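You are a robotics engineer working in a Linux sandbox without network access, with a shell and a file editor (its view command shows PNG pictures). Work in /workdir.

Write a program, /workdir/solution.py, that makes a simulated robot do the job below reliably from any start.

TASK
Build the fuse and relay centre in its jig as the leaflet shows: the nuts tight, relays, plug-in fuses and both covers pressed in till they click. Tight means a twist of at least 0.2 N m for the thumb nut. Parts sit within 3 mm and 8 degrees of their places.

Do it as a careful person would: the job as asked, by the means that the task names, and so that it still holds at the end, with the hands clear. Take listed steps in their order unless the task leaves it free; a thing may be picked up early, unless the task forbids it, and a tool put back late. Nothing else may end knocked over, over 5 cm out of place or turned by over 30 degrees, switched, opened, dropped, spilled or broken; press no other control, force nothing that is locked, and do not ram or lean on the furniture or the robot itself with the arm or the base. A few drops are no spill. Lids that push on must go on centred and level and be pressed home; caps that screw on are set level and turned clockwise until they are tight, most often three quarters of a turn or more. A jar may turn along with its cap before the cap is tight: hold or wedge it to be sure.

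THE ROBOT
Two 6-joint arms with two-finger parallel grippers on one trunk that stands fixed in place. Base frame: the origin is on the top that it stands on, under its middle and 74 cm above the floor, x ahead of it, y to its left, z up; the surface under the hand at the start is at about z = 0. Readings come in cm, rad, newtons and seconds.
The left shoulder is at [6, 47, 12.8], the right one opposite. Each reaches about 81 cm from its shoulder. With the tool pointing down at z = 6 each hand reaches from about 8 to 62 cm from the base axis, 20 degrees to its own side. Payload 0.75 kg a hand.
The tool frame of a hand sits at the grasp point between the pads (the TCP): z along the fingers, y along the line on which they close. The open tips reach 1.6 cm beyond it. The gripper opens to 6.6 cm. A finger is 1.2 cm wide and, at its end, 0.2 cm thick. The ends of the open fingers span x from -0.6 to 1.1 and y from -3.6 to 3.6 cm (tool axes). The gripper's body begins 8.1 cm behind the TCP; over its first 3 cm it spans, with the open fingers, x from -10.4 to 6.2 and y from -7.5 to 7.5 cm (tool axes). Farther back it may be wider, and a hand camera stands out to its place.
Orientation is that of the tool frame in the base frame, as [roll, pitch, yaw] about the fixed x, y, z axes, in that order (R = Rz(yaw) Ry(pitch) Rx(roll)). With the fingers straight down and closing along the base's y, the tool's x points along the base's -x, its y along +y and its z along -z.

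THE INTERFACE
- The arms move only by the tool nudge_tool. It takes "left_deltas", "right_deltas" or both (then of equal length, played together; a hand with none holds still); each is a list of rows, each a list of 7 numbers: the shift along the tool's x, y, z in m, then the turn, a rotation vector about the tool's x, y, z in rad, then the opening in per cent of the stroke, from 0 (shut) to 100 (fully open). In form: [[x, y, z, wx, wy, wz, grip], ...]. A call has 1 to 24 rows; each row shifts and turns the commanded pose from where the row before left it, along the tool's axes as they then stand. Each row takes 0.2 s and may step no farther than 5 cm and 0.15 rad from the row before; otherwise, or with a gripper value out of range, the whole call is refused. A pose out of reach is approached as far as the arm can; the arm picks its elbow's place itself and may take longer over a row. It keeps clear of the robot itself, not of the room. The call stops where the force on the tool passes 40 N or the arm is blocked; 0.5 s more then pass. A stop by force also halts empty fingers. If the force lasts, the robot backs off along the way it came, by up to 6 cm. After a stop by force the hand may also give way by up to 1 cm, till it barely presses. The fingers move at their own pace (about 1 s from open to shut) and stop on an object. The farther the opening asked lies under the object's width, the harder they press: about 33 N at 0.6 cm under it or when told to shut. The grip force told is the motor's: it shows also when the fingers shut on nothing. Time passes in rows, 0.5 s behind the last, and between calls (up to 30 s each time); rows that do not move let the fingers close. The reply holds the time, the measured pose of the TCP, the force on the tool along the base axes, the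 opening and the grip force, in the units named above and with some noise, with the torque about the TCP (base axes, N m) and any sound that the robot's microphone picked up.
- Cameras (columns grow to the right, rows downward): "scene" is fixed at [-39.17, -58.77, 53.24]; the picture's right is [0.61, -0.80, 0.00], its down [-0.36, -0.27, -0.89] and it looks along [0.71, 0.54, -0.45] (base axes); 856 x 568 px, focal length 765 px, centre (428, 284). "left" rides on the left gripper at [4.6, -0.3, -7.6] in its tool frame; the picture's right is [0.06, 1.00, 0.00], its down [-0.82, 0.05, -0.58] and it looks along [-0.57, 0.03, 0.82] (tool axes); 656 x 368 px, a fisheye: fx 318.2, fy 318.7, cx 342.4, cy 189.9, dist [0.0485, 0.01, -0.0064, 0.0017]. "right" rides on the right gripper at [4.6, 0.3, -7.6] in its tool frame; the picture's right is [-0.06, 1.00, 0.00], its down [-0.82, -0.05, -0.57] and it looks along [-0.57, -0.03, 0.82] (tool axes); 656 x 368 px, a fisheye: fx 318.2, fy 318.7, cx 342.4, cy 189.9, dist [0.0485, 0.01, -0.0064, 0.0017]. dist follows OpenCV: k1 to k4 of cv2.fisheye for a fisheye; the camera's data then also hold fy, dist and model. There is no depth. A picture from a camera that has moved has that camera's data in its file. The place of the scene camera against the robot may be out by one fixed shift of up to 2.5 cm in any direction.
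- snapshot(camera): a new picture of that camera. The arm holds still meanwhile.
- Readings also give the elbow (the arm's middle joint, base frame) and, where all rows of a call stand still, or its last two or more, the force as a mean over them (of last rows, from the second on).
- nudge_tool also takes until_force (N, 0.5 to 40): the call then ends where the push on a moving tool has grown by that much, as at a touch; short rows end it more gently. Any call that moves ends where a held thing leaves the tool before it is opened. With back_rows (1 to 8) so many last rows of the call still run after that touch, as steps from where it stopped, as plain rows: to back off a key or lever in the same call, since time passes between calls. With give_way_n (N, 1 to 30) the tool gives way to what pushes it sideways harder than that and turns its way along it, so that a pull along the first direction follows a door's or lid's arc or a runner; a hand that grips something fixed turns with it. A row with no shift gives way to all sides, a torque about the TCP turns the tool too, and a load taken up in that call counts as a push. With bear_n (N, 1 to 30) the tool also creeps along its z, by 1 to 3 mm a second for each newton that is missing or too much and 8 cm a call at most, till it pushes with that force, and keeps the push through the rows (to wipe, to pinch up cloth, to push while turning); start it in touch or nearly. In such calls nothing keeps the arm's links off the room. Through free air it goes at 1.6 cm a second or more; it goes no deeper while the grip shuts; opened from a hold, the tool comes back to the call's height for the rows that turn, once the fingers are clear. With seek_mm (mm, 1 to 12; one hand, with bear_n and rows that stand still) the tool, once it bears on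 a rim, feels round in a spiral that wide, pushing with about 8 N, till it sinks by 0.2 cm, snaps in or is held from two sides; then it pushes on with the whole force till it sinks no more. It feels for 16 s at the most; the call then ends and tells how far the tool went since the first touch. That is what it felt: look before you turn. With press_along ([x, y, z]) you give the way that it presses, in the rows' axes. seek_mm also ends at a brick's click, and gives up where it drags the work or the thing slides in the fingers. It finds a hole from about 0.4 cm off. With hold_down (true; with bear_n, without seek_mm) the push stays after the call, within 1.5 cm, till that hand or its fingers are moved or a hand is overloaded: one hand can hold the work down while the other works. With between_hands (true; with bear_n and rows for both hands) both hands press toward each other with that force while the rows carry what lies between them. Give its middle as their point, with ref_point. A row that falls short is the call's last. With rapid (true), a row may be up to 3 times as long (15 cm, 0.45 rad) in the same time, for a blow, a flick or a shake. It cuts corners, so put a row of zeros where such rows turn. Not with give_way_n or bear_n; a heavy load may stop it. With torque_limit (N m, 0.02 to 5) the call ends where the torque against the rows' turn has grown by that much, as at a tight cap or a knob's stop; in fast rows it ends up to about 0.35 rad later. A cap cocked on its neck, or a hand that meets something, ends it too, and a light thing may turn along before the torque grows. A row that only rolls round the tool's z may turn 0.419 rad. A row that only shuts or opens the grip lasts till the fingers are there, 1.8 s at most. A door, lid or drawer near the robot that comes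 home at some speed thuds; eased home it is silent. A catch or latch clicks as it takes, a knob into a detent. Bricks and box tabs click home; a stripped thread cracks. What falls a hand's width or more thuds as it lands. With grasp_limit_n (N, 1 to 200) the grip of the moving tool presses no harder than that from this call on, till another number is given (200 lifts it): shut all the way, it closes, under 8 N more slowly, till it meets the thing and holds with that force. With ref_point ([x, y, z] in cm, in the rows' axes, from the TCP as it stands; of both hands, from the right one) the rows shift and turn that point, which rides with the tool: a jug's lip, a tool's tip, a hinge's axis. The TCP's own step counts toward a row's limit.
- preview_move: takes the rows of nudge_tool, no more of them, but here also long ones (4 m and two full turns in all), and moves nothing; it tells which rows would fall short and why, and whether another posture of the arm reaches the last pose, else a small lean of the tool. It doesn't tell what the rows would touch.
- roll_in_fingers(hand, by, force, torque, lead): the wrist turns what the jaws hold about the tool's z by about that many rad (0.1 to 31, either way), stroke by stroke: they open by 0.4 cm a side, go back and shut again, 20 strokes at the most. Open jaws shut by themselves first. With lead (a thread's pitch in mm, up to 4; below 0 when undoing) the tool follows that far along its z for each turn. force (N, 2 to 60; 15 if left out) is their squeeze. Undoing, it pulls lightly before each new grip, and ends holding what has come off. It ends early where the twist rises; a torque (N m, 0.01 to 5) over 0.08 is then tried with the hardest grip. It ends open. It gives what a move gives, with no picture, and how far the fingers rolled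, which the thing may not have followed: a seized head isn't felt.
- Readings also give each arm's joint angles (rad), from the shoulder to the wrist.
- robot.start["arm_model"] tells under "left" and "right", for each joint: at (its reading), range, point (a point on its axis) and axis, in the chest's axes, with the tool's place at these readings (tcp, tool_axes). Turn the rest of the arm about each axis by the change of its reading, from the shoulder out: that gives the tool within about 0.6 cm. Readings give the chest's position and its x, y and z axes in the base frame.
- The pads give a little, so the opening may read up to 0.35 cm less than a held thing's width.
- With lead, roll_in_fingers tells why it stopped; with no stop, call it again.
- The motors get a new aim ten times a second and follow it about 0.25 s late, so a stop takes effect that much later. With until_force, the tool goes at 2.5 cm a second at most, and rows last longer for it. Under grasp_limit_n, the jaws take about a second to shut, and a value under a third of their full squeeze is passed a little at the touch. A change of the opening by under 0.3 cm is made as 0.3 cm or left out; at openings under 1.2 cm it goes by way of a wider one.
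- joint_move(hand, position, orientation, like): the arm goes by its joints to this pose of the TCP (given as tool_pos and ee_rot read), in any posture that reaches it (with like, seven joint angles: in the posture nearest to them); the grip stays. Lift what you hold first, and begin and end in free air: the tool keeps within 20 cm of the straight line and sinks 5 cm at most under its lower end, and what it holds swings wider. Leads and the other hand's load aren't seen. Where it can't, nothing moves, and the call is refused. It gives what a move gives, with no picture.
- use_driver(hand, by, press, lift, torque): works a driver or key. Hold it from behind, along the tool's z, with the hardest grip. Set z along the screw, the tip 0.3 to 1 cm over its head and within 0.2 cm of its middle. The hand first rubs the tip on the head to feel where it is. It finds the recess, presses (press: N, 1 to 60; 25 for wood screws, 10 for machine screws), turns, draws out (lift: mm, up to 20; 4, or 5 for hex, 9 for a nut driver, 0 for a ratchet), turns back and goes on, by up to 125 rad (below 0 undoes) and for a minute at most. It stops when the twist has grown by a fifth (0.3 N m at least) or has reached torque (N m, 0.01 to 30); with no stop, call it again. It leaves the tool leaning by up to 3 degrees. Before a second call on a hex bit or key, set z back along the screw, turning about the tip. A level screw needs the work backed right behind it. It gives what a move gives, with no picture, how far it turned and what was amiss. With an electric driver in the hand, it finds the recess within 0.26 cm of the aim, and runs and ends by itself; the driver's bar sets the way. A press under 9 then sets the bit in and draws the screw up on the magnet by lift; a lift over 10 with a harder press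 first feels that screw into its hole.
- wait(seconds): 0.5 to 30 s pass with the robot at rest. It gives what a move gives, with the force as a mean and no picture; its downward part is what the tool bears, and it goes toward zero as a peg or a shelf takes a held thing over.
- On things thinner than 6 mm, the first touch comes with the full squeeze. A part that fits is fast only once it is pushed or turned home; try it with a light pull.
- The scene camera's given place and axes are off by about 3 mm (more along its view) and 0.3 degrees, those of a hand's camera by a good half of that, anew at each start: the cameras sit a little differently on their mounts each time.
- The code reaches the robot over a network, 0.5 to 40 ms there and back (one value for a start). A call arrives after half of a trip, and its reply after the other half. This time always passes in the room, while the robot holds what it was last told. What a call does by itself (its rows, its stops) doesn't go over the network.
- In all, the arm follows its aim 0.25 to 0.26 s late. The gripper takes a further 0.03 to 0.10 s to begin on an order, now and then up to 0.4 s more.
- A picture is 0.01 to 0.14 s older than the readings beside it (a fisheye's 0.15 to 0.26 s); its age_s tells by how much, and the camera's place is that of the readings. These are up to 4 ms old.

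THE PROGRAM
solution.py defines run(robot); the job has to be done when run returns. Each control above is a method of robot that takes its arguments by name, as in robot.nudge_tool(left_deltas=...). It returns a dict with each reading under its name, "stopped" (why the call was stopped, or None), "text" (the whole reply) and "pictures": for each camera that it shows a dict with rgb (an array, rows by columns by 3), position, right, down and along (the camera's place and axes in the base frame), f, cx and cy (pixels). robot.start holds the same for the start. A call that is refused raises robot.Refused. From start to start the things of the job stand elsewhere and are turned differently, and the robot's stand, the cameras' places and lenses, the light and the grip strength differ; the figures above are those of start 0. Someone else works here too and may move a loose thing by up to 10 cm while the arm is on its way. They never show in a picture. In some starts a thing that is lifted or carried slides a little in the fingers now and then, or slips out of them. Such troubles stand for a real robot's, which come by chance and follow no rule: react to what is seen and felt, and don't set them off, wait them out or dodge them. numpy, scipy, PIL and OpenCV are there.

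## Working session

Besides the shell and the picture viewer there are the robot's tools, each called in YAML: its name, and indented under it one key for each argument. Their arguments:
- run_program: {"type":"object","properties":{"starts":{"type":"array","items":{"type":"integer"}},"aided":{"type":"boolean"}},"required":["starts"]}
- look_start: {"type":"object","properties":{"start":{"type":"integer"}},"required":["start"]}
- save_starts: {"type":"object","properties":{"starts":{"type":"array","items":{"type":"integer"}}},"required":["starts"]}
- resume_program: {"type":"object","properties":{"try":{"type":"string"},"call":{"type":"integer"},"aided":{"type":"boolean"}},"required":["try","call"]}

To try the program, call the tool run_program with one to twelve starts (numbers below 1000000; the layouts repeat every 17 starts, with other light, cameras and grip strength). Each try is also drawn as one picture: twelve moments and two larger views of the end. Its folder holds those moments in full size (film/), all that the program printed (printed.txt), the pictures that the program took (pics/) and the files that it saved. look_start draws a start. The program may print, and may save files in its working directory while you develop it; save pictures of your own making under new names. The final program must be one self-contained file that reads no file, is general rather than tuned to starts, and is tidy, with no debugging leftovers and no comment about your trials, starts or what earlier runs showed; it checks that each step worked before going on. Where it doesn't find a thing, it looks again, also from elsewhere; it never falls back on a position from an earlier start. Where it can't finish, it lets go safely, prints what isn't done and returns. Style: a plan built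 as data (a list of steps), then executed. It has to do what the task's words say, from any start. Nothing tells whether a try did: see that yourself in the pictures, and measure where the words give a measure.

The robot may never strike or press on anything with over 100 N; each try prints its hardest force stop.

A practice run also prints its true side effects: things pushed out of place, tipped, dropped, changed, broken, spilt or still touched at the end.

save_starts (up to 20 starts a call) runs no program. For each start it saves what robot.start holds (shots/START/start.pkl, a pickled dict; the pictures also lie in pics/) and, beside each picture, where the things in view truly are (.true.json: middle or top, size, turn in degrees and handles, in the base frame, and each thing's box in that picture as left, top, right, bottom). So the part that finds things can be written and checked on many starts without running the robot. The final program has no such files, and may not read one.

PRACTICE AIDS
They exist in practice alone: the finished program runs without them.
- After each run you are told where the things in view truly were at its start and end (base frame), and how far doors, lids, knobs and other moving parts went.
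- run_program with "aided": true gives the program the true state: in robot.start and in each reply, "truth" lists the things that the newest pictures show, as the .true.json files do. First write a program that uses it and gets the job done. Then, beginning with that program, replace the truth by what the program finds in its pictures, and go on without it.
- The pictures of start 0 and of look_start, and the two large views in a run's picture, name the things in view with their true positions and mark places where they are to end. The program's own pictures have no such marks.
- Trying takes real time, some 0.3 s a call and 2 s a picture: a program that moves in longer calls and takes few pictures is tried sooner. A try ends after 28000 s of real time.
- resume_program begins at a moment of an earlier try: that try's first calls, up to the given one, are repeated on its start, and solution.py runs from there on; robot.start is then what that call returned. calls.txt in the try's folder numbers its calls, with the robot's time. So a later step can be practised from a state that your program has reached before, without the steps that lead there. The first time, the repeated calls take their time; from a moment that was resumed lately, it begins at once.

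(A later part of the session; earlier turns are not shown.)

```bash
cd /workdir; cat src/40_things.py src/45_kinds.py
```

```text
# ---------------------------------------------------------------- the hand

def _tapered(low, high, paint="dark", weight=0.0):
    """A solid between two level rectangles, each given as (x range, y range, z)."""
    return Solid(rectangle(*low[:2]), low[2], high[2], paint, weight, rectangle(*high[:2]))


# A finger's cross-sections from its root to its tip: x range, y range outward from the pad, z.
FINGER = [((-2.0, 2.0), (0.62, 2.8), -7.5), ((-2.8, 2.8), (0.62, 2.8), -5.6), ((-2.8, 2.8), (0.62, 2.8), -4.9),
          ((-2.2, 2.2), (0.55, 2.4), -4.2), ((-1.49, 1.56), (0.36, 1.85), -2.3), ((-0.17, 0.82), (-0.01, 0.16), 1.44)]
HAND_BODY = [block((-3.5, 2.3), 15.0, (-10.5, -8.1)), block((2.3, 6.3), 2.4, (-10.5, -7.6)),
             block((-11.5, -3.5), 5.2, (-14.0, -9.8)), block(7.0, 7.0, (-22.0, -10.5))]


def finger_solids(opening, grow=0.0):
    solids = []
    for side in (1, -1):
        cuts = [((x0 - grow, x1 + grow), (side * (opening / 2 + y0 - grow), side * (opening / 2 + y1 + grow)), z)
                for (x0, x1), (y0, y1), z in FINGER]
        cuts[-1] = (*cuts[-1][:2], cuts[-1][2] + grow)
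        solids += [_tapered(a, b, weight=float(b is cuts[-1])) for a, b in zip(cuts, cuts[1:])]
    return solids


FINGER_POINTS = surface_points(finger_solids(0.0)[:len(FINGER) - 1], 0.7)
TIP_CORNERS = np.array([(x, 0.0, FINGER[-1][2]) for x in FINGER[-1][0]])
BODY_POINTS = surface_points(HAND_BODY, 1.8)


def hand_points(opening):
    finger = FINGER_POINTS + (0.0, opening / 2, 0.0)
    return np.vstack([finger, finger * (1, -1, 1), BODY_POINTS])


@functools.lru_cache(100)
def finger_bodies(opening):
    return Bodies(finger_solids(opening))


# The room that each of these points is given: little at the fingertips, more behind them.
HAND_MARGINS = 0.08 + 0.06 * (FINGER[-1][2] - hand_points(0.0)[:, 2])


# ---------------------------------------------------------------- the fuse box

# The box's frame: origin on the table, x toward the far row, y toward the studs.
DECK, LEDGE = 3.7, 2.75
ROW = 2.6
STUD_COLUMNS = (11.2, 6.1)
WASHER_TOP, STUD_TOP = 4.12, 5.72
POCKET_COLUMNS = (0.24, -3.97, -7.08, -9.68, -12.28)
POCKET_SIZES = ((3.03, 2.83), (2.43, 1.73), (3.14, 1.13), (3.14, 1.13), (3.14, 1.13))


def box_shape():
    solids = [block(10.38, (3.43, 13.74), (LEDGE, DECK)), block(10.38, (-13.74, 2.67), (LEDGE, DECK)),
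              block(11.22, 28.44, (0.9, LEDGE), "dark", 0.5), block(15.4, 32.0, (0.0, 0.9), weight=0.0)]
    marks, labels = [], []
    for side in (1, -1):
        for y in STUD_COLUMNS:
            solids += [disc(side * ROW, y, 0.92, (DECK, WASHER_TOP), "bright", 2.0),
                       disc(side * ROW, y, 0.4, (WASHER_TOP, STUD_TOP), "bright")]
        for y, size in zip(POCKET_COLUMNS, POCKET_SIZES):
            marks.append((rectangle(*size) + (side * ROW, y), DECK, "dark", 1))
            labels.append((side * 0.49, y, DECK, 0.31, 0.5))
        labels.append((side * ROW, 8.7, DECK, 0.35, 1.15))
        for end in (1, -1):
            solids += [block((side * 5.83, side * 6.64), (end * 11.5, end * 15.23), (0.9, 2.23), "blue"),
                       block((side * 3.0, side * 5.83), (end * 14.41, end * 15.23), (0.9, 2.23), "blue")]
    return Shape(solids, marks, labels, 0.4)


BOX = box_shape()


# ---------------------------------------------------------------- what else stands on the table

POLE = Shape([disc(0, 0, 6.0, (0.0, 5.2), weight=0.0), disc(0, 0, 4.8, (5.2, 13.0), weight=0.0), block((-12, 2.5), 5.0, (13.0, 70.0), weight=0.0)])
ARM_BASE = Shape([disc(0, 0, 11.5, (0.0, 1.5), weight=0.0), disc(0, 0, 9.6, (1.5, 17.0), weight=0.0)])


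def pocket_tray_shape():
    sizes = [(3.09, 2.88)] * 2 + [(2.5, 1.79)] * 2 + [(3.18, 1.18)] * 6
    marks = [(rectangle(*size) + (5.0 * (i // 3) - 7.5, 5.0 - 5.0 * (i % 3)), 2.36, "dark", 1) for i, size in enumerate(sizes)]
    return Shape([block(21.0, 16.0, (0.0, 2.36), "bright")], marks, step=0.5)


def peg_tray_shape():
    solids = [block(20.9, 18.9, (0.0, 0.75), "bright")]
    solids += [Solid(rectangle(1.55, 2.4) + (x, 5.42), 0.75, 1.5, "bright") for x in (5.65, 0.42)]
    solids += [Solid(rectangle(2.3, 1.1) + (x, y), 0.75, 1.5, "bright") for x in (6.05, 0.0) for y in (-0.83, -6.21)]
    solids += [disc(-7.0, y, 0.32, (0.75, 1.55), "dark") for y in (-6.93, -2.31, 2.31, 6.93)]
    return Shape(solids, step=0.4)


def leaflet_shape():
    board = Solid(rectangle((-9.4, -9.1), 42.15), 0.17, 26.2, "bright", top_outline=rectangle((5.1, 5.4), 42.15))
    return Shape([block(18.5, 42.15, (0.0, 0.17), "bright"), board], step=0.7)


POCKET_TRAY, PEG_TRAY, LEAFLET = pocket_tray_shape(), peg_tray_shape(), leaflet_shape()
# Until the leaflet has been found, the hands keep out of all the room in which it may stand.
FAR_SIDE = Shape([Solid(rectangle((46, 72), 58), 0, 30, weight=0.0, top_outline=rectangle((61, 72), 58))])
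# ---------------------------------------------------------------- the loose parts

TIP = np.array([0.32, 0.0, 1.5])
UPRIGHT, ON_FACE, ON_EDGE, UPSIDE_DOWN = np.eye(4), rot_y(math.pi / 2), rot_x(math.pi / 2), rot_x(math.pi)
QUARTER_TURNS = [rest @ rot_z(yaw) for yaw in (0.0, math.pi / 2)
                 for rest in (UPRIGHT, UPSIDE_DOWN, ON_FACE, ON_FACE.T, ON_EDGE, ON_EDGE.T)]


class Grip:
    """A way to hold a part: the tool's pose in the part's frame. Only a final grip can fit the part."""

    def __init__(self, pose, width, cost, final):
        self.pose, self.width, self.cost, self.final = pose, width, cost, final


class Kind:
    """A kind of part. Its frame is in its middle, with z up once it is fitted.

    core is the middle of what the fingers take. rests are the ways it lies, the likeliest first.
    turns are the turns about z that leave it looking the same.
    """

    def __init__(self, name, paint, shape, core, rests, grips, turns=2):
        self.name, self.paint, self.shape, self.rests, self.grips = name, paint, shape, rests, grips
        self.core, self.on_box = np.array([0.0, 0.0, core]), shape.against_dark()
        self.turns = [rot_z(2 * math.pi * i / turns) for i in range(turns)]
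        self.faint_score, self.clear_score = (0.2, 0.3) if not shape.opaque else (0.17, 0.42) if paint == "plain" else (0.3, 0.52)
        self.points = surface_points(shape.solids, max(0.3, shape.radius / 9))

    def lying(self, rest, x, y, yaw, level=0.0):
        return shift(x, y, level - apply(rest, self.shape.corners)[:, 2].min()) @ rot_z(yaw) @ rest


def grips_around(core, sides, final_tilts, depths=(0.55, 0.4, 0.25, 0.15, 0.05, -0.05, -0.15)):
    """Grips from all round, for each (yaw, width, cost) of a pair of faces, with the tips so deep past the core."""
    return [Grip(tool_down((0, 0, core), yaw, tilt * DEG) @ shift(*(depth * UP - TIP)), width, cost + 1.5 * (depths[0] - depth),
                 tilt in final_tilts)
            for yaw, width, cost in sides for tilt in sorted({*range(-180, 180, 15), *final_tilts}) for depth in depths]


def plug_kind(name, paint, size, body, pins, labels=()):
    top = size[2] / 2
    solids = [block(*size[:2], (top - body, top), paint)] + [Solid(pin, 0.05 - top, top - body, weight=1.3) for pin in pins]
    sides = [(0.0, size[1], 0.0), (math.pi / 2, size[0], 0.8)]
    rests = [ON_FACE, ON_EDGE, UPRIGHT, UPSIDE_DOWN]
    core = top - body / 2
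    return Kind(name, paint, Shape(solids, (), labels, 0.2), core, rests, grips_around(core + 0.15, sides, (0, -15, -30, -38, -45)))


def four_pins(x, y):
    return [circle(i * x, j * y, 0.14, 10) for i in (1, -1) for j in (1, -1)]


def fuse_kind(amps, paint):
    return plug_kind(f"{amps} A fuse", paint, (0.83, 2.9, 3.4), 2.17, [rectangle(0.08, 0.8) + (0, y) for y in (0.82, -0.82)])


def strip_kind(amps, paint):
    solids, marks = [block(2.64, 1.65, 1.22, paint)], []
    arc = [(2.55 + 0.9 * math.cos(a), 0.9 * math.sin(a)) for a in np.linspace(-2.25, 2.25, 15)]
    for end in (1, -1):
        solids += [disc(end * 2.55, 0, 0.9, (-0.32, -0.18), weight=0.0), block((end * 1.31, end * 2.55), 1.4, (-0.32, -0.18), weight=0.0)]
        for outline in (end * np.array([(1.25, -0.7)] + arc + [(1.25, 0.7)]), circle(end * 2.55, 0, 0.44)):
            marks += [(outline, -0.18, "plain", 1), (outline, -0.32, "plain", -1)]
    grips = grips_around(0.15, [(0.0, 1.62, 0.0)], (0, -15, -30)) + grips_around(0.25, [(math.pi / 2, 2.62, 1.0)], ())
    return Kind(f"{amps} A strip fuse", paint, Shape(solids, marks, step=0.2), 0.0, [UPRIGHT, ON_EDGE, UPSIDE_DOWN], grips)


def busbar_kind():
    solids, marks = [block(1.58, 1.78, (0.36, 0.57), "copper")], []
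    for end in (1, -1):
        solids += [disc(0, end * 2.6, 1.0, (-0.7, -0.49), "copper"), block(1.58, (end * 0.89, end * 2.6), (-0.7, -0.49), "copper"),
                   block(1.58, (end * 0.68, end * 0.89), (-0.7, 0.36), "copper")]
        marks += [(circle(0, end * 2.6, 0.45), -0.49, "plain", 1), (circle(0, end * 2.6, 0.45), -0.7, "plain", -1)]
    grips = grips_around(0.3, [(0.0, 1.78, 0.0)], (0, -15, -30))
    return Kind("busbar", "copper", Shape(solids, marks, step=0.2), 0.0, [UPRIGHT, ON_FACE, UPSIDE_DOWN], grips)


def nut_kind():
    solids = [disc(0, 0, 1.3, (-0.1, 1.05), "red"), disc(0, 0, 0.76, (-1.02, -0.1), weight=0.7)]
    marks = [(circle(0, 0, 0.42), 1.05, "dark", 1), (circle(0, 0, 0.42), -1.02, "dark", -1)]
    grips = grips_around(0.48, [(0.0, 2.6, 0.0)], (), (0.45, 0.25)) + [Grip(tool_down((0, 0, 0.1 + TIP[2])), 2.6, 0.0, True)]
    rests = [UPRIGHT, ON_FACE, rot_y(61 * DEG), UPSIDE_DOWN]
    return Kind("thumb nut", "red", Shape(solids, marks, step=0.2), 0.48, rests, grips, turns=24)


def cover_kind(name, paint, length, height):
    solids = [block(11.05, length, (-height / 2, height / 2), "tint"), block(1.5, 4.9, (height / 2, height / 2 + 1.75), paint, 1.5)]
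    grips = [grip for grip in grips_around(height / 2 + 0.9, [(math.pi / 2, 1.6, 0.0)], (0, -15, 15), (0.5, 0.25)) if grip.final]
    return Kind(name, paint, Shape(solids), height / 2 + 0.9, [UPRIGHT], grips)


BUSBAR, NUT = busbar_kind(), nut_kind()
STRIP_150, STRIP_100 = strip_kind(150, "purple"), strip_kind(100, "bright")
POWER_RELAY = plug_kind("power relay", "dark", (2.58, 2.78, 3.6), 2.52, four_pins(0.5, 0.85), [(0.0, 0.0, 1.8, 0.24, 0.62)])
MICRO_RELAY = plug_kind("micro relay", "plain", (1.48, 2.2, 3.5), 2.43, four_pins(0.3, 0.68), [(0.0, 0.0, 1.75, 0.18, 0.5)])
FUSE_20, FUSE_30, FUSE_40, FUSE_60 = fuse_kind(20, "yellow"), fuse_kind(30, "green"), fuse_kind(40, "orange"), fuse_kind(60, "blue")
STUD_COVER, SOCKET_COVER = cover_kind("stud cover", "red", 11.05, 4.4), cover_kind("socket cover", "dark", 17.05, 3.45)
COVERS = (STUD_COVER, SOCKET_COVER)


class Part(Thing):
    """One loose or fitted part, where it was last seen; it is known while a close look at it still holds."""

    def __init__(self, kind, pose, score=0.0):
        super().__init__(kind.shape, pose)
        self.kind, self.score = kind, score
        self.known = self.handled = self.fitted = False
        self.troubles, self.lost_at = 0, None

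    @property
    def core(self):
        return apply(self.pose, self.kind.core)
```

```bash
cd /workdir; cat src/75_plan.py src/90_job.py
```

```text
# ---------------------------------------------------------------- choosing grips

HOVER = 3.0
STEEPEST = math.cos(58 * DEG)

# A hand at a part: the part's pose as the grip has it, the tool's pose, the opening that clears the part, and the cost.
Hold = namedtuple("Hold", "arm grip pose tool opening cost")
# Taking a part and putting it somewhere; final tells whether that is its place in the box.
Move = namedtuple("Move", "cost take put final")
# What is added to a move's cost when it only turns a part over, and when it does not even do that.
TURNED_OVER, NO_BETTER = 10.0, 20.0


def levelled(tool, core, share):
    """The tool's pose with this share of its sideways lean taken out."""
    closing = tool[:3, 1]
    turn = unit(np.cross(closing, UP)) * -math.asin(closing[2]) * share
    return shift(*core) @ from_twist([0.0, 0.0, 0.0, *turn]) @ shift(*-core) @ tool


def straddles(kind, tool, opening):
    """Whether the open fingers, at a pose in a part's frame, are clear of that part."""
    return (kind.shape.bodies.distance(apply(tool, hand_points(opening))).min() > 0.02
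            and finger_bodies(round(opening, 1)).distance(apply(inv(tool), kind.points)).min() > 0.02)


def try_hold(bench, arm, kind, pose, grip, share, things, taking):
    """A hold, if the arm reaches it and the fingers have room."""
    sunk = apply(pose, kind.shape.corners)[:, 2].min()
    sunk = sunk if sunk < 0.3 else 0.0
    standing = raised(pose, -sunk)
    tool, roll = standing @ grip.pose, abs(pose[2, :3] @ grip.pose[:3, 1])
    if share:
        tool = levelled(tool, apply(standing, kind.core), share)
    if apply(tool, TIP_CORNERS)[:, 2].min() - abs(tool[2, 1]) * grip.width / 2 < 0.08 or tool[2, 2] > -STEEPEST:
        return None
    q = arm.reach(tool)
    if q is None or arm.reach(raised(tool, HOVER)) is None:
        return None
    for play in (1.6, 0.8) if taking else (0.6,):
        opening = grip.width + play + 2 * roll * share
        among, over = bench.room(arm, q, opening, things)
        if among > 0 and over > 0 and straddles(kind, inv(standing) @ tool, opening):
            among = min(among, bench.room(arm, q, grip.width, things)[0])
            cost = arm.effort(q) + 1 + tool[2, 2] + 0.7 * max(0.0, 1 - among / 0.7) + roll * (1 + 2 * share)
            cost += 0.3 * (taking and play < 1) + bench.setbacks_at(tool)
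            return Hold(arm, grip, pose, raised(tool, sunk), opening, cost) if among > 0 and bench.setbacks_at(tool) < 2 else None
    return None


def holds(bench, arm, kind, pose, grips, things, taking):
    """For each of these grips, the best way to take a part at a pose, or else to put it there."""
    found, grips = {}, list(grips)
    axes = np.array([grip.pose[:3, :3] for grip in grips]).reshape(-1, 3, 3)
    for turned in (pose @ turn for turn in kind.turns):
        _, rolls, ups = (turned[2, :3] @ axes).T
        for index in np.flatnonzero((ups < -0.4) & (np.abs(rolls) < 0.72)):
            grip = grips[index]
            for share in (0.0, 0.5, 1.0) if taking and abs(rolls[index]) > 0.1 else (0.0,):
                least = found[grip].cost if grip in found else 99.0
                if 1 + ups[index] + abs(rolls[index]) < least - 0.1:
                    hold = try_hold(bench, arm, kind, turned, grip, share, things, taking)
                    if hold and hold.cost < least:
                        found[grip] = hold
    return found


def cheapest(moves):
    return min((move for move in moves if move), key=lambda move: move.cost, default=None)


def pair_up(takes, puts, final):
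    """The cheapest move by a grip that serves at both ends, or None."""
    return cheapest(Move(take.cost + puts[grip].cost + grip.cost, take, puts[grip], final) for grip, take in takes.items() if grip in puts)


def free_spots(bench, arms, things, count=2):
    """The roomiest places on the table within easy reach of these arms."""
    places = level_grid((10, 53), (-54, 55), 1.5, 2.0).reshape(-1, 3)
    merit = np.minimum(np.min([thing.bodies.distance(places) for thing in things], axis=0), 9.0)
    merit -= 0.3 * np.maximum(0, np.abs(places[:, 1]) - 46)
    for tool in bench.setbacks:
        merit -= 3 * (np.linalg.norm(places - tool[:3, 3], axis=1) < 5)
    for arm in arms:
        away = np.linalg.norm(places[:, :2] - arm.kin.shoulder[:2], axis=1)
        merit -= 0.12 * np.abs(away - 40) + 20 * ((away < 24) | (away > 56))
    chosen = []
    for place in places[np.argsort(-merit)]:
        if len(chosen) < count and all(norm(place - other) > 7 for other in chosen):
            chosen.append(place)
    return chosen


def ways_to_lie(kind, rest, places):
    round_one = len(kind.turns) > 2 and abs(rest[2, 2]) > 0.99
    return [kind.lying(rest, *place[:2], yaw * DEG) for place in places for yaw in range(0, 360, 360 if round_one else 30)]


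def best_takes(bench, arm, part, things):
    takes = holds(bench, arm, part.kind, part.pose, part.kind.grips, things, True)
    return dict(sorted(takes.items(), key=lambda item: item[1].cost + item[0].cost)[:40])


def lay_ready(bench, part, takes, arm, fitter, fittings, things):
    """The best move that lays a part down so that it can be fitted from there, or else at least turns it over."""
    kind, moves = part.kind, []
    places = free_spots(bench, {arm, fitter}, things)
    now = np.argmin(leans(kind, part.pose))
    for order, rest in enumerate(kind.rests):
        ranked = []
        for pose in ways_to_lie(kind, rest, places):
            onward = pair_up(holds(bench, fitter, kind, pose, fittings, things, True), fittings, True)
            ranked.append((0.5 * order + (onward.cost if onward else TURNED_OVER if order < now else NO_BETTER), pose))
        for cost, pose in sorted(ranked, key=lambda entry: entry[0]):
            if moves and cost > cheapest(moves).cost - 0.4:
                break
            move = pair_up(takes, holds(bench, arm, kind, pose, takes, things, False), False)
            if move:
                moves.append(move._replace(cost=cost + 0.4 * move.cost))
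        if moves and cheapest(moves).cost < TURNED_OVER:
            break
    return cheapest(moves)


def plan_move(bench, part, goal, fitter, things):
    """The next move that brings a part toward its goal, or None."""
    kind = part.kind
    fittings = holds(bench, fitter, kind, goal, [grip for grip in kind.grips if grip.final], things, False)
    if not fittings:
        return None
    direct = pair_up(holds(bench, fitter, kind, part.pose, fittings, things, True), fittings, True)
    if direct and direct.cost < 3.0:
        return direct
    moves = [direct._replace(cost=direct.cost - 1.5)] if direct else []
    for arm in sorted(bench.arms.values(), key=lambda arm: arm is not fitter):
        takes = {} if arm is not fitter and cheapest(moves) else best_takes(bench, arm, part, things)
        if takes:
            moves.append(lay_ready(bench, part, takes, arm, fitter, fittings, things))
    return cheapest(moves)


def lay_aside(bench, arm, kind, takes, things):
    """The best move by one of these holds that lays a part on any free spot, or None."""
    places = free_spots(bench, [arm], things)
    for rest in kind.rests:
        move = cheapest(pair_up(takes, holds(bench, arm, kind, pose, takes, things, False), False) for pose in ways_to_lie(kind, rest, places))
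        if move:
            return move
    return None


def ways_out(bench, arm, part, things):
    """Shifts over the table that bring a part into the open: those that let it be taken, and the others."""
    points, ranked = apply(part.pose, part.kind.points), []
    least = min(clearance(things, points), 0.3) - 0.2
    for way in (apply(rot_z(yaw * DEG), (length, 0.0, 0.0)) for yaw in range(0, 360, 20) for length in (2.0, 4.0, 7.0)):
        if all(clearance(things, points + share * way) > least for share in np.linspace(0, 1, 7)[1:]):
            away = norm((part.core + way - arm.kin.shoulder)[:2])
            ranked.append((0.15 * abs(away - 40) + 0.15 * norm(way) - clearance(things, points + way), way))
    ways = [way for _, way in sorted(ranked, key=lambda entry: entry[0])[:10]]
    frees = [bool(best_takes(bench, arm, Part(part.kind, shift(*way) @ part.pose), things)) for way in ways]
    return [[way for way, free in zip(ways, frees) if free == wanted] for wanted in (True, False)]


def tips_at(place, height, yaw, tilt):
    tool = tool_down((0, 0, 0), yaw, tilt * DEG)
    return make_pose(tool, (*(place - apply(tool, TIP))[:2], height - apply(tool, TIP_CORNERS)[:, 2].min()))


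def behind(part, way, height):
    """Ways to set the shut fingertips behind a part, so high: (tool, opening, cost)."""
    ahead, local = unit(way), inv(part.pose)
    for off in (0.0, 0.7, -0.7):
        place = part.core + off * np.cross(UP, ahead)
        for yaw, tilt in itertools.product(range(0, 360, 30), (0, -15, 15, -25, 25, -35, 35)):
            tool = tips_at(place, height, heading(way) + yaw * DEG, tilt)
            while not straddles(part.kind, local @ tool, 0.0):
                tool = shift(*-0.25 * ahead) @ tool
            yield shift(*-0.15 * ahead) @ tool, 0.0, abs(off) + 2 - 2 * abs(tool[:3, 1] @ ahead)


def astride(part, arm):
    """Ways to reach in toward the arm's base and set the open fingers on both sides of a part, however it is turned."""
    outward = unit((part.core - arm.kin.shoulder) * (1, 1, 0))
    for off, yaw, tilt in itertools.product((0.0, 0.4, 0.8), range(-45, 46, 15), (-15, -22, -30, -45)):
        tool = tips_at(part.core + off * outward, 0.2, heading(outward) + yaw * DEG, tilt)
        wide_enough = [opening for opening in (4.2, 5.0, 5.8, FULL_OPENING) if straddles(part.kind, inv(part.pose) @ tool, opening - 0.6)]
        if wide_enough:
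            yield tool, wide_enough[0], 1 + off


def plan_push(bench, arm, part, ways, things, height):
    """A hold that can slide a part over the table, and the shift; the first with room to spare, else the least cramped."""
    def judged(tool, opening, cost, steps):
        postures = [arm.reach(shift(*step) @ tool) for step in steps]
        if any(q is None for q in postures) or bench.setbacks_at(tool) > 1:
            return math.inf, -math.inf
        room = min(bench.room(arm, q, opening, things)[0] for q in postures)
        cost += arm.effort(postures[0]) + 1 + tool[2, 2] + bench.setbacks_at(tool)
        return cost + max(0.0, 1 - room) + 8 * max(0.0, 0.2 - room), room

    cramped, grabs = [], list(astride(part, arm))
    for way in ways:
        tools = sorted([*behind(part, way, height), *grabs], key=lambda entry: judged(*entry, [0 * UP]))[:40]
        (cost, room), tool, opening = min(((judged(*entry, [0 * UP, HOVER * UP, way / 2, way, way + HOVER * UP]), *entry[:2])
                                           for entry in tools), key=lambda entry: entry[0])
        log("   way", way.round(1), "cost %.1f room %.2f" % (cost, room), opening)  # DEV
        planned = Hold(arm, None, part.pose, tool, opening, cost), way
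        if room > 0:
            return planned
        cramped += [planned] * (room > -0.7)
    return min(cramped, key=lambda planned: planned[0].cost, default=None)
# ---------------------------------------------------------------- the job

NUT_TWIST = 0.2

# One part: where it ends in the box's frame, what finishes it and how far down that takes it, how far above
# where it is let go it first meets the box, whether its fit is so snug that the way in has to be felt for,
# and how far to the left it comes down so as to pass its neighbour.
Step = namedtuple("Step", "name kind hand place finish travel entry snug aside", defaults=[False, 0.0])


def across(x, y, z):
    return shift(x, y, z) @ rot_z(math.pi / 2)


ROWS = (("far", ROW), ("near", -ROW))
# For each column of pockets: the height of a plug's middle when it is home, and what goes into the far and the near row.
PLUGS = [(3.68, POWER_RELAY, POWER_RELAY), (3.68, MICRO_RELAY, MICRO_RELAY),
         (3.45, FUSE_20, FUSE_30), (3.45, FUSE_40, FUSE_20), (3.45, FUSE_30, FUSE_60)]
PLAN = [
    Step("busbar", BUSBAR, "left", across(0.0, STUD_COLUMNS[0], 4.82), None, 0.0, 1.6),
    *(Step(kind.name, kind, "left", across(x, 8.65, 4.7), None, 0.0, 1.36) for kind, (_, x) in zip((STRIP_150, STRIP_100), ROWS)),
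    *(Step(f"thumb nut {column + 1}, {row} row", NUT, "left", across(x, y, 5.6), tighten, 0.7, 0.47)
      for column, y in enumerate(STUD_COLUMNS) for row, x in ROWS),
    *(Step(f"{kind.name}, {row} row", kind, "right", across(x, y, z), press, 0.5, 0.35, snug=True)
      for (z, *kinds), y in zip(PLUGS, POCKET_COLUMNS) for kind, (row, x) in zip(kinds, ROWS)),
    Step("stud cover", STUD_COVER, "left", shift(0.0, 8.585, LEDGE + 2.42), press, 0.12, 0.58),
    Step("socket cover", SOCKET_COVER, "right", shift(0.0, -5.535, LEDGE + 1.85), press, 0.12, 0.65, aside=-0.6),
]
NEEDED = Counter(step.kind for step in PLAN)


def locate(bench, arm, kind):
    """A loose part of a kind, seen from close by; what is not where it was is looked for nearby, then everywhere."""
    surveys = 0
    while bench.loose(kind) or surveys < 2:
        if not bench.loose(kind):
            bench.false_spots = [] if surveys else bench.false_spots
            survey(bench)
            surveys += 1
            continue
        part = min(bench.loose(kind), key=lambda part: (not part.handled, not part.known, norm(part.core - arm.kin.shoulder)))
        if part.known or examine(bench, arm, part):
            return part
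        bench.parts.remove(part)
        bench.false_spots.append((kind, part.core))
        search(bench, arm, kind, part.core)
    raise Trouble("it was not found")


def shift_about(bench, arm, part, roll):
    """Tips a part that lies on its edge over, or else slides it into the open; tells whether that could be done."""
    arm, things = nearest_arm(bench, part.core, arm), bench.things(part)
    if roll:
        choices = [[-1.5 * unit(part.pose[:3, 2] * (1, 1, 0))]] if abs(part.pose[2, 2]) < 0.5 else []
    else:
        choices = [] if best_takes(bench, arm, part, things) else ways_out(bench, arm, part, things)
    for ways in choices:
        planned = plan_push(bench, arm, part, ways, things, part.core[2] + 0.2 if roll else max(0.3, part.core[2] - 0.8))
        if planned:
            log("  push", part.kind.name, planned[1].round(1))  # DEV
            push(bench, part, *planned)
            return True
    return False


def make_room(bench, arm, part, goal):
    """Lays aside the loose part that lies nearest to a part or to its goal."""
    others = [other for other in bench.parts if other is not part and not other.fitted]
    for other in sorted(others, key=lambda other: other.bodies.distance(np.array([part.core, goal[:3, 3]])).min())[:3]:
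        if examine(bench, arm, other):
            mover, things = nearest_arm(bench, other.core, arm), bench.things(other)
            move = lay_aside(bench, mover, other.kind, best_takes(bench, mover, other, things), things)
            if move:
                pick(bench, other, move.take)
                return set_down(bench, move.put)
    raise Trouble("there is no way to take it")


def fetch(bench, step):
    """Gets a part into the hand that fits it; gives the hold by which it goes in."""
    arm, goal = bench.arms[step.hand], raised(bench.box.pose @ step.place, step.travel)
    for _ in range(6):
        part = locate(bench, arm, step.kind)
        move = plan_move(bench, part, goal, arm, bench.things(part))
        if (move is None or move.cost > NO_BETTER) and shift_about(bench, arm, part, move is not None):
            continue
        if move is None:
            make_room(bench, arm, part, goal)
            continue
        log("  move", move.final, move.take.arm.hand, "cost %.2f" % move.cost, "tilts %.0f %.0f" % tuple(angle_between(h.tool[:3, 2], -UP) / DEG for h in move[1:3]), "width", move.take.grip.width, move.put.tool[:3, 3].round(1))  # DEV
        pick(bench, part, move.take)
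        if move.final:
            return move.put
        set_down(bench, move.put)
        part.known &= move.cost < TURNED_OVER
    raise Trouble("there is no way to take it")


def recover(bench):
    """Brings both hands into free air, empty."""
    reply = bench.robot.wait(seconds=0.5)
    for arm in bench.arms.values():
        arm.read(reply)
        if arm.held and not still_holds(arm):
            arm.held.pose, arm.held = shift(*arm.tool[:2, 3], 1.0), None
            arm.set_grip(arm.hold.opening)
        if not arm.held and arm.opening > arm.grip + 0.3:
            arm.set_grip(min(FULL_OPENING, arm.opening + 0.8))
        if arm.tool[2, 3] < 12:
            arm.rise(HOVER)
        if arm.held:
            move = lay_aside(bench, arm, arm.held.kind, {arm.hold.grip: arm.hold}, bench.things())
            if move is None:
                raise Trouble("there is no place to lay it down")
            set_down(bench, move.put)


def sits_right(bench, views, part, step, height):
    gap, angle, score = measure(bench, views, part, step)
    return score > 0.6 * part.kind.clear_score and norm(gap[:2]) < 0.35 and -0.3 < gap[2] < height + 0.3 and angle < 12 * DEG


def check(bench, arm, part, step, height):
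    """Whether a part sits in its place, at most so high; a picture that says no is checked from elsewhere."""
    arm.set_grip(FULL_OPENING)
    views = [arm.look()]
    while not sits_right(bench, views, part, step, height):
        if len(views) == 3:
            return False
        views.append(look_closely(bench, arm, part.core, 12 + 2 * part.shape.radius, views, part))
    return True


def carry_out(bench, step):
    arm, part, reason = bench.arms[step.hand], None, None
    for _ in range(14):
        try:
            if reason:
                recover(bench)
            if part is None or not part.fitted:
                put = fetch(bench, step)
                part = arm.held
                seat(bench, step, put)
            part.fitted = check(bench, arm, part, step, step.travel)
            if not part.fitted:
                raise Trouble("it does not sit in its place")
            if step.finish:
                step.finish(bench, arm, part, step)
            return part
        except (Trouble, bench.robot.Refused) as trouble:
            reason = trouble
            log("  TROUBLE", step.name, trouble)  # DEV
    raise Trouble(f"{step.name}: {reason}")


def get_ready(bench):
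    if bench.box: return  # DEV
    unfold(bench)
    survey(bench, calibrate_arms(bench))


def run(robot):
    bench, done = Bench(robot), {}
    try:
        get_ready(bench)
        for step in PLAN:
            if step.name in done or skipped(step): continue  # DEV
            checkpoint(bench, done, step)  # DEV
            done[step.name] = carry_out(bench, step)
    except (Trouble, robot.Refused) as trouble:
        log("STOPPED", trouble); print("STOPPED", trouble); done = {step.name: None for step in PLAN} | done  # DEV
        print(f"Stopped at {trouble}. Not done:", "; ".join(step.name for step in PLAN if step.name not in done))
    checkpoint(bench, done, None)  # DEV
    with contextlib.suppress(Trouble, robot.Refused):
        recover(bench)
        for arm in bench.arms.values():
            bench.park(arm)
```

```bash
cd /workdir; cat src/80_skills.py
```

```text
# ---------------------------------------------------------------- taking and putting

def squeezed(in_hand, grip, core):
    """A part's pose in the hand once the pads have squared and centred it."""
    axis, middle = in_hand[:3, :3] @ grip.pose[:3, 1], apply(in_hand, core)
    turn = unit(np.cross(axis, (0, 1, 0))) * angle_between(axis, (0, 1, 0))
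    return from_twist([middle[0], 0.0, middle[2], *turn]) @ shift(*-middle) @ in_hand


def glance(bench, arm, part, pose):
    """Fits a part, whose pose is nearly known, in one picture from where the hand stands."""
    spread = (0.25, 0.25, 0.08, 0.02, 0.02, 0.06)
    view, hiders = arm.look(), bench.hiders(apply(pose, part.kind.core), part)
    fits = [refit([view], part.kind, pose, hiders, spread, lengths) for lengths in ((0.8, 0.5, 0.3, 0.15, 0.08), (0.3, 0.15, 0.08))]
    return max(fits, key=lambda fit: fit.score)


def come_down(bench, part, take):
    """Brings the fingers down to a part, by a last look at it; gives the tool's pose there."""
    arm, hover = take.arm, raised(take.tool, HOVER)
    openings = np.linspace(min(FULL_OPENING, max(5.0, take.opening + 2.0)), take.opening, 5)
    arm.grip = next((wide for wide in openings if bench.room(arm, arm.reach(hover), wide, bench.things())[0] > 0.2), take.opening)
    bench.travel(arm, hover)
    seen, part.known = glance(bench, arm, part, take.pose), False
    log("   last look %.2f (was %.2f) seen %.0f" % (seen.score, part.score, seen.seen), (seen.pose - take.pose)[:3, 3].round(2))  # DEV
    if seen.score > part.kind.faint_score:
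        part.pose = seen.pose
    elif part.lost_at is not None and norm(part.core - part.lost_at) < 0.5:
        part.pose = take.pose
    else:
        part.lost_at = part.core
        raise Trouble("it is no longer where it was")
    tool = part.pose @ inv(take.pose) @ take.tool
    arm.set_grip(take.opening)
    arm.lower(tool, (2.2, 1.5, 0.9))
    arm.lower(tool, (0.4, 0.0), free=False)
    log("   at grip", arm.miss(tool).round(2), arm.force)  # DEV
    if norm(arm.miss(tool)) > 0.6:
        raise Trouble("the fingers did not get down to it")
    return tool


def push(bench, part, hold, way):
    """Slides a part over the table, ahead of the shut fingertips or between the fingers."""
    arm = hold.arm
    with bench.trying(hold.tool):
        tool = shift(*way) @ come_down(bench, part, hold)
        arm.set_grip(0.0)
        arm.move(shift(*0.3 * unit(way)) @ tool, 0.7, free=False)
    log("   pushed", hold.opening, arm.opening, arm.miss(tool).round(2), arm.force)  # DEV
    arm.set_grip(hold.opening)
    arm.move(shift(*-0.3 * unit(way)) @ arm.tool, free=False)
    arm.rise(HOVER)
    part.pose = shift(*way) @ part.pose


def pick(bench, part, take):
    """Takes a part and lifts it."""
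    arm = take.arm
    with bench.trying(take.tool):
        come_down(bench, part, take)
        arm.set_grip(max(0.0, take.grip.width - 1.0))
        log("   shut", arm.opening, take.grip.width)  # DEV
        if not -0.45 < arm.opening - take.grip.width < 0.3:
            arm.set_grip(take.opening)
            raise Trouble("the fingers missed it")
        arm.held, arm.hold, part.handled = part, take, True
        arm.in_hand = arm.as_taken = squeezed(inv(arm.tool) @ part.pose, take.grip, part.kind.core)
        arm.rise(HOVER)
        if not see_in_hand(arm, arm.look(), part.shape):
            raise Trouble("it does not lie in the fingers as planned")


def still_holds(arm):
    return arm.opening > arm.hold.grip.width - 0.5


def see_in_hand(arm, view, shape):
    """Finds where the held part lies between the fingers; that it has slid far is believed only on clear evidence."""
    kind, pose = arm.held.kind, view.tool @ arm.as_taken
    if not still_holds(arm):
        raise Trouble("it slipped out of the fingers")
    frame = view.tool @ shift(*apply(arm.as_taken, kind.core))

    def fitted(slide):
        start = frame @ slide @ inv(frame) @ pose
        return fit_shape([view], shape, start, frame, (0.2, 0.05, 0.15, 0.01, 0.04, 0.015), (10, 6, 4, 3))

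    fit = fitted(np.eye(4))
    shifts = [(0.0, 0.0)] if fit.score > 0.7 * kind.clear_score else [(x, z) for x in (-0.4, 0.0, 0.4) for z in (0.0, 0.5)]
    others = [fitted(shift(x, 0.0, z) @ rot_y(turn)) for x, z in shifts for turn in (-0.25, 0.0, 0.25)]
    fit = max([fit] + [other for other in others if other.score > 1.35 * fit.score and other.seen > 0.8 * fit.seen], key=lambda fit: fit.score)
    log("   in hand %.2f seen %.0f" % (fit.score, fit.seen), to_twist(inv(frame) @ fit.pose @ inv(pose) @ frame).round(3))  # DEV
    if fit.score > 0.5 * kind.clear_score:
        arm.in_hand = inv(view.tool) @ fit.pose
    return fit.score > 0.5 * kind.clear_score


def let_go(arm, opening):
    part, arm.held = arm.held, None
    part.pose = arm.tool @ arm.in_hand
    arm.set_grip(opening)
    arm.rise(HOVER)


def set_down(bench, put):
    """Lays the held part on the table and sees whether it stayed as it was laid."""
    arm, part = put.arm, put.arm.held
    with bench.trying(put.tool):
        bench.travel(arm, raised(put.tool, HOVER))
        see_in_hand(arm, arm.look(), part.shape)
        tool = put.pose @ inv(arm.in_hand)
        tool = raised(tool, max(0.0, 0.08 - apply(tool, hand_points(arm.opening))[:, 2].min()))
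        arm.lower(tool, (1.6, 0.8))
        arm.lower(tool, (0.3, 0.0), free=False)
    log("   put down", arm.miss(tool).round(2), arm.force)  # DEV
    let_go(arm, put.opening + 0.8)
    arm.set_grip(FULL_OPENING)
    seen = glance(bench, arm, part, make_pose(put.pose, (*part.pose[:2, 3], put.pose[2, 3])))
    log("   lies %.2f" % seen.score)  # DEV
    part.pose, part.score, part.known = seen.pose, seen.score, seen.score > part.kind.clear_score


# ---------------------------------------------------------------- fitting parts to the box

def see_box(bench, view, *hiders):
    """The box's pose as one picture has it."""
    hiders = [*hiders, *(part.bodies for part in bench.parts if part.fitted and part.shape.opaque)]
    fit = fit_box(view, bench.box.pose, hiders=hiders)
    if fit.score < 0.45:
        fit = max(fit, fit_box(view, bench.box.pose, True, hiders), key=lambda fit: fit.score)
    log("   box %.2f seen %.0f" % (fit.score, fit.seen), to_twist(inv(bench.box.pose) @ fit.pose).round(3))  # DEV
    return fit.pose if fit.score > 0.3 else bench.box.pose


def aim_at_box(bench, arm, place):
    """From a picture with the part in the hand: the tool's pose that brings the part to a place in the box."""
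    view = arm.look()
    if not see_in_hand(arm, view, arm.held.kind.on_box):
        raise Trouble("it does not lie in the fingers as planned")
    held = Thing(arm.held.shape, view.tool @ arm.in_hand)
    goal = see_box(bench, view, *[held.bodies] * held.shape.opaque) @ place @ inv(arm.in_hand)
    q = arm.kin.inverse(goal)
    if q is None or clearance(bench.things(), apply(bench.box.pose @ place @ inv(arm.in_hand), hand_points(arm.opening))) < -0.1:
        raise Trouble("it has slid too far in the fingers")
    return goal


def enter(arm, goal, foot, step):
    """Lowers the held part onto its studs or into its pocket, feeling for the way if need be; tells whether it went in."""
    arm.lower(goal, step.entry + np.array([0.15, -0.1, -0.35, -0.6]), free=False)
    left = -arm.miss(goal, foot)[2]
    log("   entered", arm.miss(goal, foot).round(2), arm.force)  # DEV
    if left < step.entry - 0.3 and not step.snug:
        arm.lower(goal, [height for height in (0.5, 0.0, -0.25) if height < step.entry - 0.7], free=False)
        return True
    arm.feel_for_hole(6.0, 0.3)
    log("   felt", arm.miss(goal, foot).round(2), arm.force, arm.reply["stopped"], arm.sounds)  # DEV
    return -arm.miss(goal, foot)[2] < step.entry - 0.15 and norm(arm.miss(goal, foot)[:2]) < 0.6


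def seat(bench, step, put):
    """Brings the held part into its place and lets go of it."""
    arm, part = put.arm, put.arm.held
    place = inv(bench.box.pose) @ put.pose
    aside = shift(*bench.box.pose[:3, 1] * step.aside)
    bench.travel(arm, aside @ raised(put.tool, step.entry + 4.0))
    bench.sounds.clear()
    goal = aim_at_box(bench, arm, place)
    arm.lower(aside @ goal, step.entry + np.array([2.6, 1.6]))
    for leeway in (0.2, 0.2, 0.3, 0.3, 0.3):
        arm.lower(goal, step.entry + np.array([1.1, 0.7, 0.4]))
        goal, foot = aim_at_box(bench, arm, place), apply(arm.in_hand, part.shape.low * UP)
        log("   over its place", arm.miss(raised(goal, step.entry), foot).round(2), (to_twist(goal @ inv(arm.tool))[3:] / DEG).round(1))  # DEV
        if norm(arm.miss(goal, foot)[:2]) < leeway and (enter(arm, goal, foot, step) or bench.heard_click):
            break
        arm.rise(step.entry + 1.7 + arm.miss(goal, foot)[2])
    else:
        raise Trouble("it does not go in")
    log("   seated", arm.miss(goal, foot).round(2), arm.force)  # DEV
    let_go(arm, put.opening)
    part.pose, part.fitted = bench.box.pose @ step.place, True


def over_box(bench, arm, point, yaws):
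    """Brings the fingers upright over a point of the box; gives the tool's pose with its middle line's tip on that point."""
    tools = [tool_down(point, yaw) @ shift(z=-TIP[2]) for yaw in yaws]
    reached = [(tool, arm.reach(bench.box.pose @ tool)) for tool in tools]
    costs = [arm.effort(q) - min(0.0, bench.room(arm, q, arm.grip, bench.fixtures)[0]) if q is not None else 99.0 for _, q in reached]
    tool = tools[int(np.argmin(costs))]
    bench.travel(arm, raised(bench.box.pose @ tool, HOVER))
    return see_box(bench, arm.look()) @ tool


def press(bench, arm, part, step):
    """Presses on a part with the fingertips, harder and harder till it clicks."""
    if bench.heard_click:
        return
    arm = nearest_arm(bench, part.core, arm, 54)
    arm.grip = part.kind.grips[0].width - 1.1
    tool = over_box(bench, arm, apply(step.place, part.shape.high * UP) + step.travel * UP, (0.5 * math.pi, -0.5 * math.pi))
    tool = tool @ shift(-TIP[0] / 2)
    arm.lower(tool, (2.2, 1.5, 0.9, 0.5, 0.2))
    arm.move(raised(tool, -0.35), 0.2, free=False)
    touching = arm.aim
    log("   touch", arm.miss(tool).round(2), arm.force)  # DEV
    with contextlib.suppress(Stopped):
        force = 0
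        while not bench.heard_click and force < 80:
            force += 7 if arm.force[2] < 30 else min(20 + 8 * part.troubles, 36)
            arm.bear_down(touching, force)
            log("   press", force, arm.miss(tool).round(2), arm.force, arm.sounds)  # DEV
        arm.bear_down(touching, 0)
    log("   pressed", arm.miss(tool).round(2), arm.force, arm.sounds, arm.reply["stopped"])  # DEV
    home = bench.heard_click or (part.troubles > 2 and arm.miss(tool)[2] > step.travel - 0.2)
    arm.rise(HOVER)
    if not home:
        part.troubles += 1
        raise Trouble("it did not click")


def tighten(bench, arm, part, step):
    """Turns a nut down by strokes of the wrist, and then on till it takes the twist asked for."""
    arm.grip = 3.5
    stud = step.place[:3, 3]
    toward = heading(apply(bench.box.pose, stud) - arm.kin.shoulder) - heading(bench.box.pose[:, 0])
    tool = over_box(bench, arm, stud + 0.4 * UP, [toward])
    arm.lower(tool, (2.2, 1.5, 0.9, 0.4, 0.0))
    arm.hang(tool[:3, 3])
    log("   at nut", arm.miss(tool).round(2), arm.force, arm.q[5].round(2))  # DEV
    for stroke in range(16):
        arm.roll(-2.3 - arm.aim[5])
        arm.set_grip(1.6)
        if arm.opening < 2.1:
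            raise Trouble("the nut is not on its stud")
        try:
            arm.roll(4.6, torque_limit=0.3)
        except Stopped as stop:
            log("   stop", stroke, (tool - arm.tool)[:3, 3].round(2), arm.force, arm.torque, stop)  # DEV
            if "torque" not in str(stop):
                raise
            break
        log("   stroke", stroke, (tool - arm.tool)[:3, 3].round(2), arm.force, arm.torque[2], arm.opening)  # DEV
        arm.set_grip(3.5)
    twists = []
    while len(twists) < 8 and sum(twist > 1.7 * NUT_TWIST for twist in twists) < 2:
        arm.roll(0.06)
        twists.append(arm.torque[2])
    log("   twists", np.array(twists))  # DEV
    arm.set_grip(3.5)
    arm.rise(HOVER)
    if max(twists) < 1.4 * NUT_TWIST:
        raise Trouble("the nut is not tight")


def measure(bench, views, part, step):
    """How a part sits against its place: its shift, the angle that it is off by, and how well it was seen."""
    goal = bench.box.pose @ step.place
    hiders, anchored = bench.hiders(goal[:3, 3], part), [copy.copy(view) for view in views]
    for view in anchored:
        view.pose = bench.box.pose @ inv(see_box(bench, view)) @ view.pose
    spread, reaches = (0.15, 0.15, 0.25, 0.05, 0.05, 0.05), reaches_for(views, goal[:3, 3], (0.35, 0.2, 0.12, 0.08))
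    starts = [raised(goal, height) for height in {0.0, step.travel}]
    fit = max((fit_shape(anchored, part.kind.on_box, start, shift(*start[:3, 3]), spread, reaches, hiders) for start in starts),
              key=lambda fit: fit.score)
    gap = (fit.pose - goal)[:3, 3]
    log("   measure", step.name, gap.round(2), "angle %.1f score %.2f seen %.0f" % (turn_between(part.kind, fit.pose, goal) / DEG, fit.score, fit.seen))  # DEV
    return gap, turn_between(part.kind, fit.pose, goal), fit.score
```

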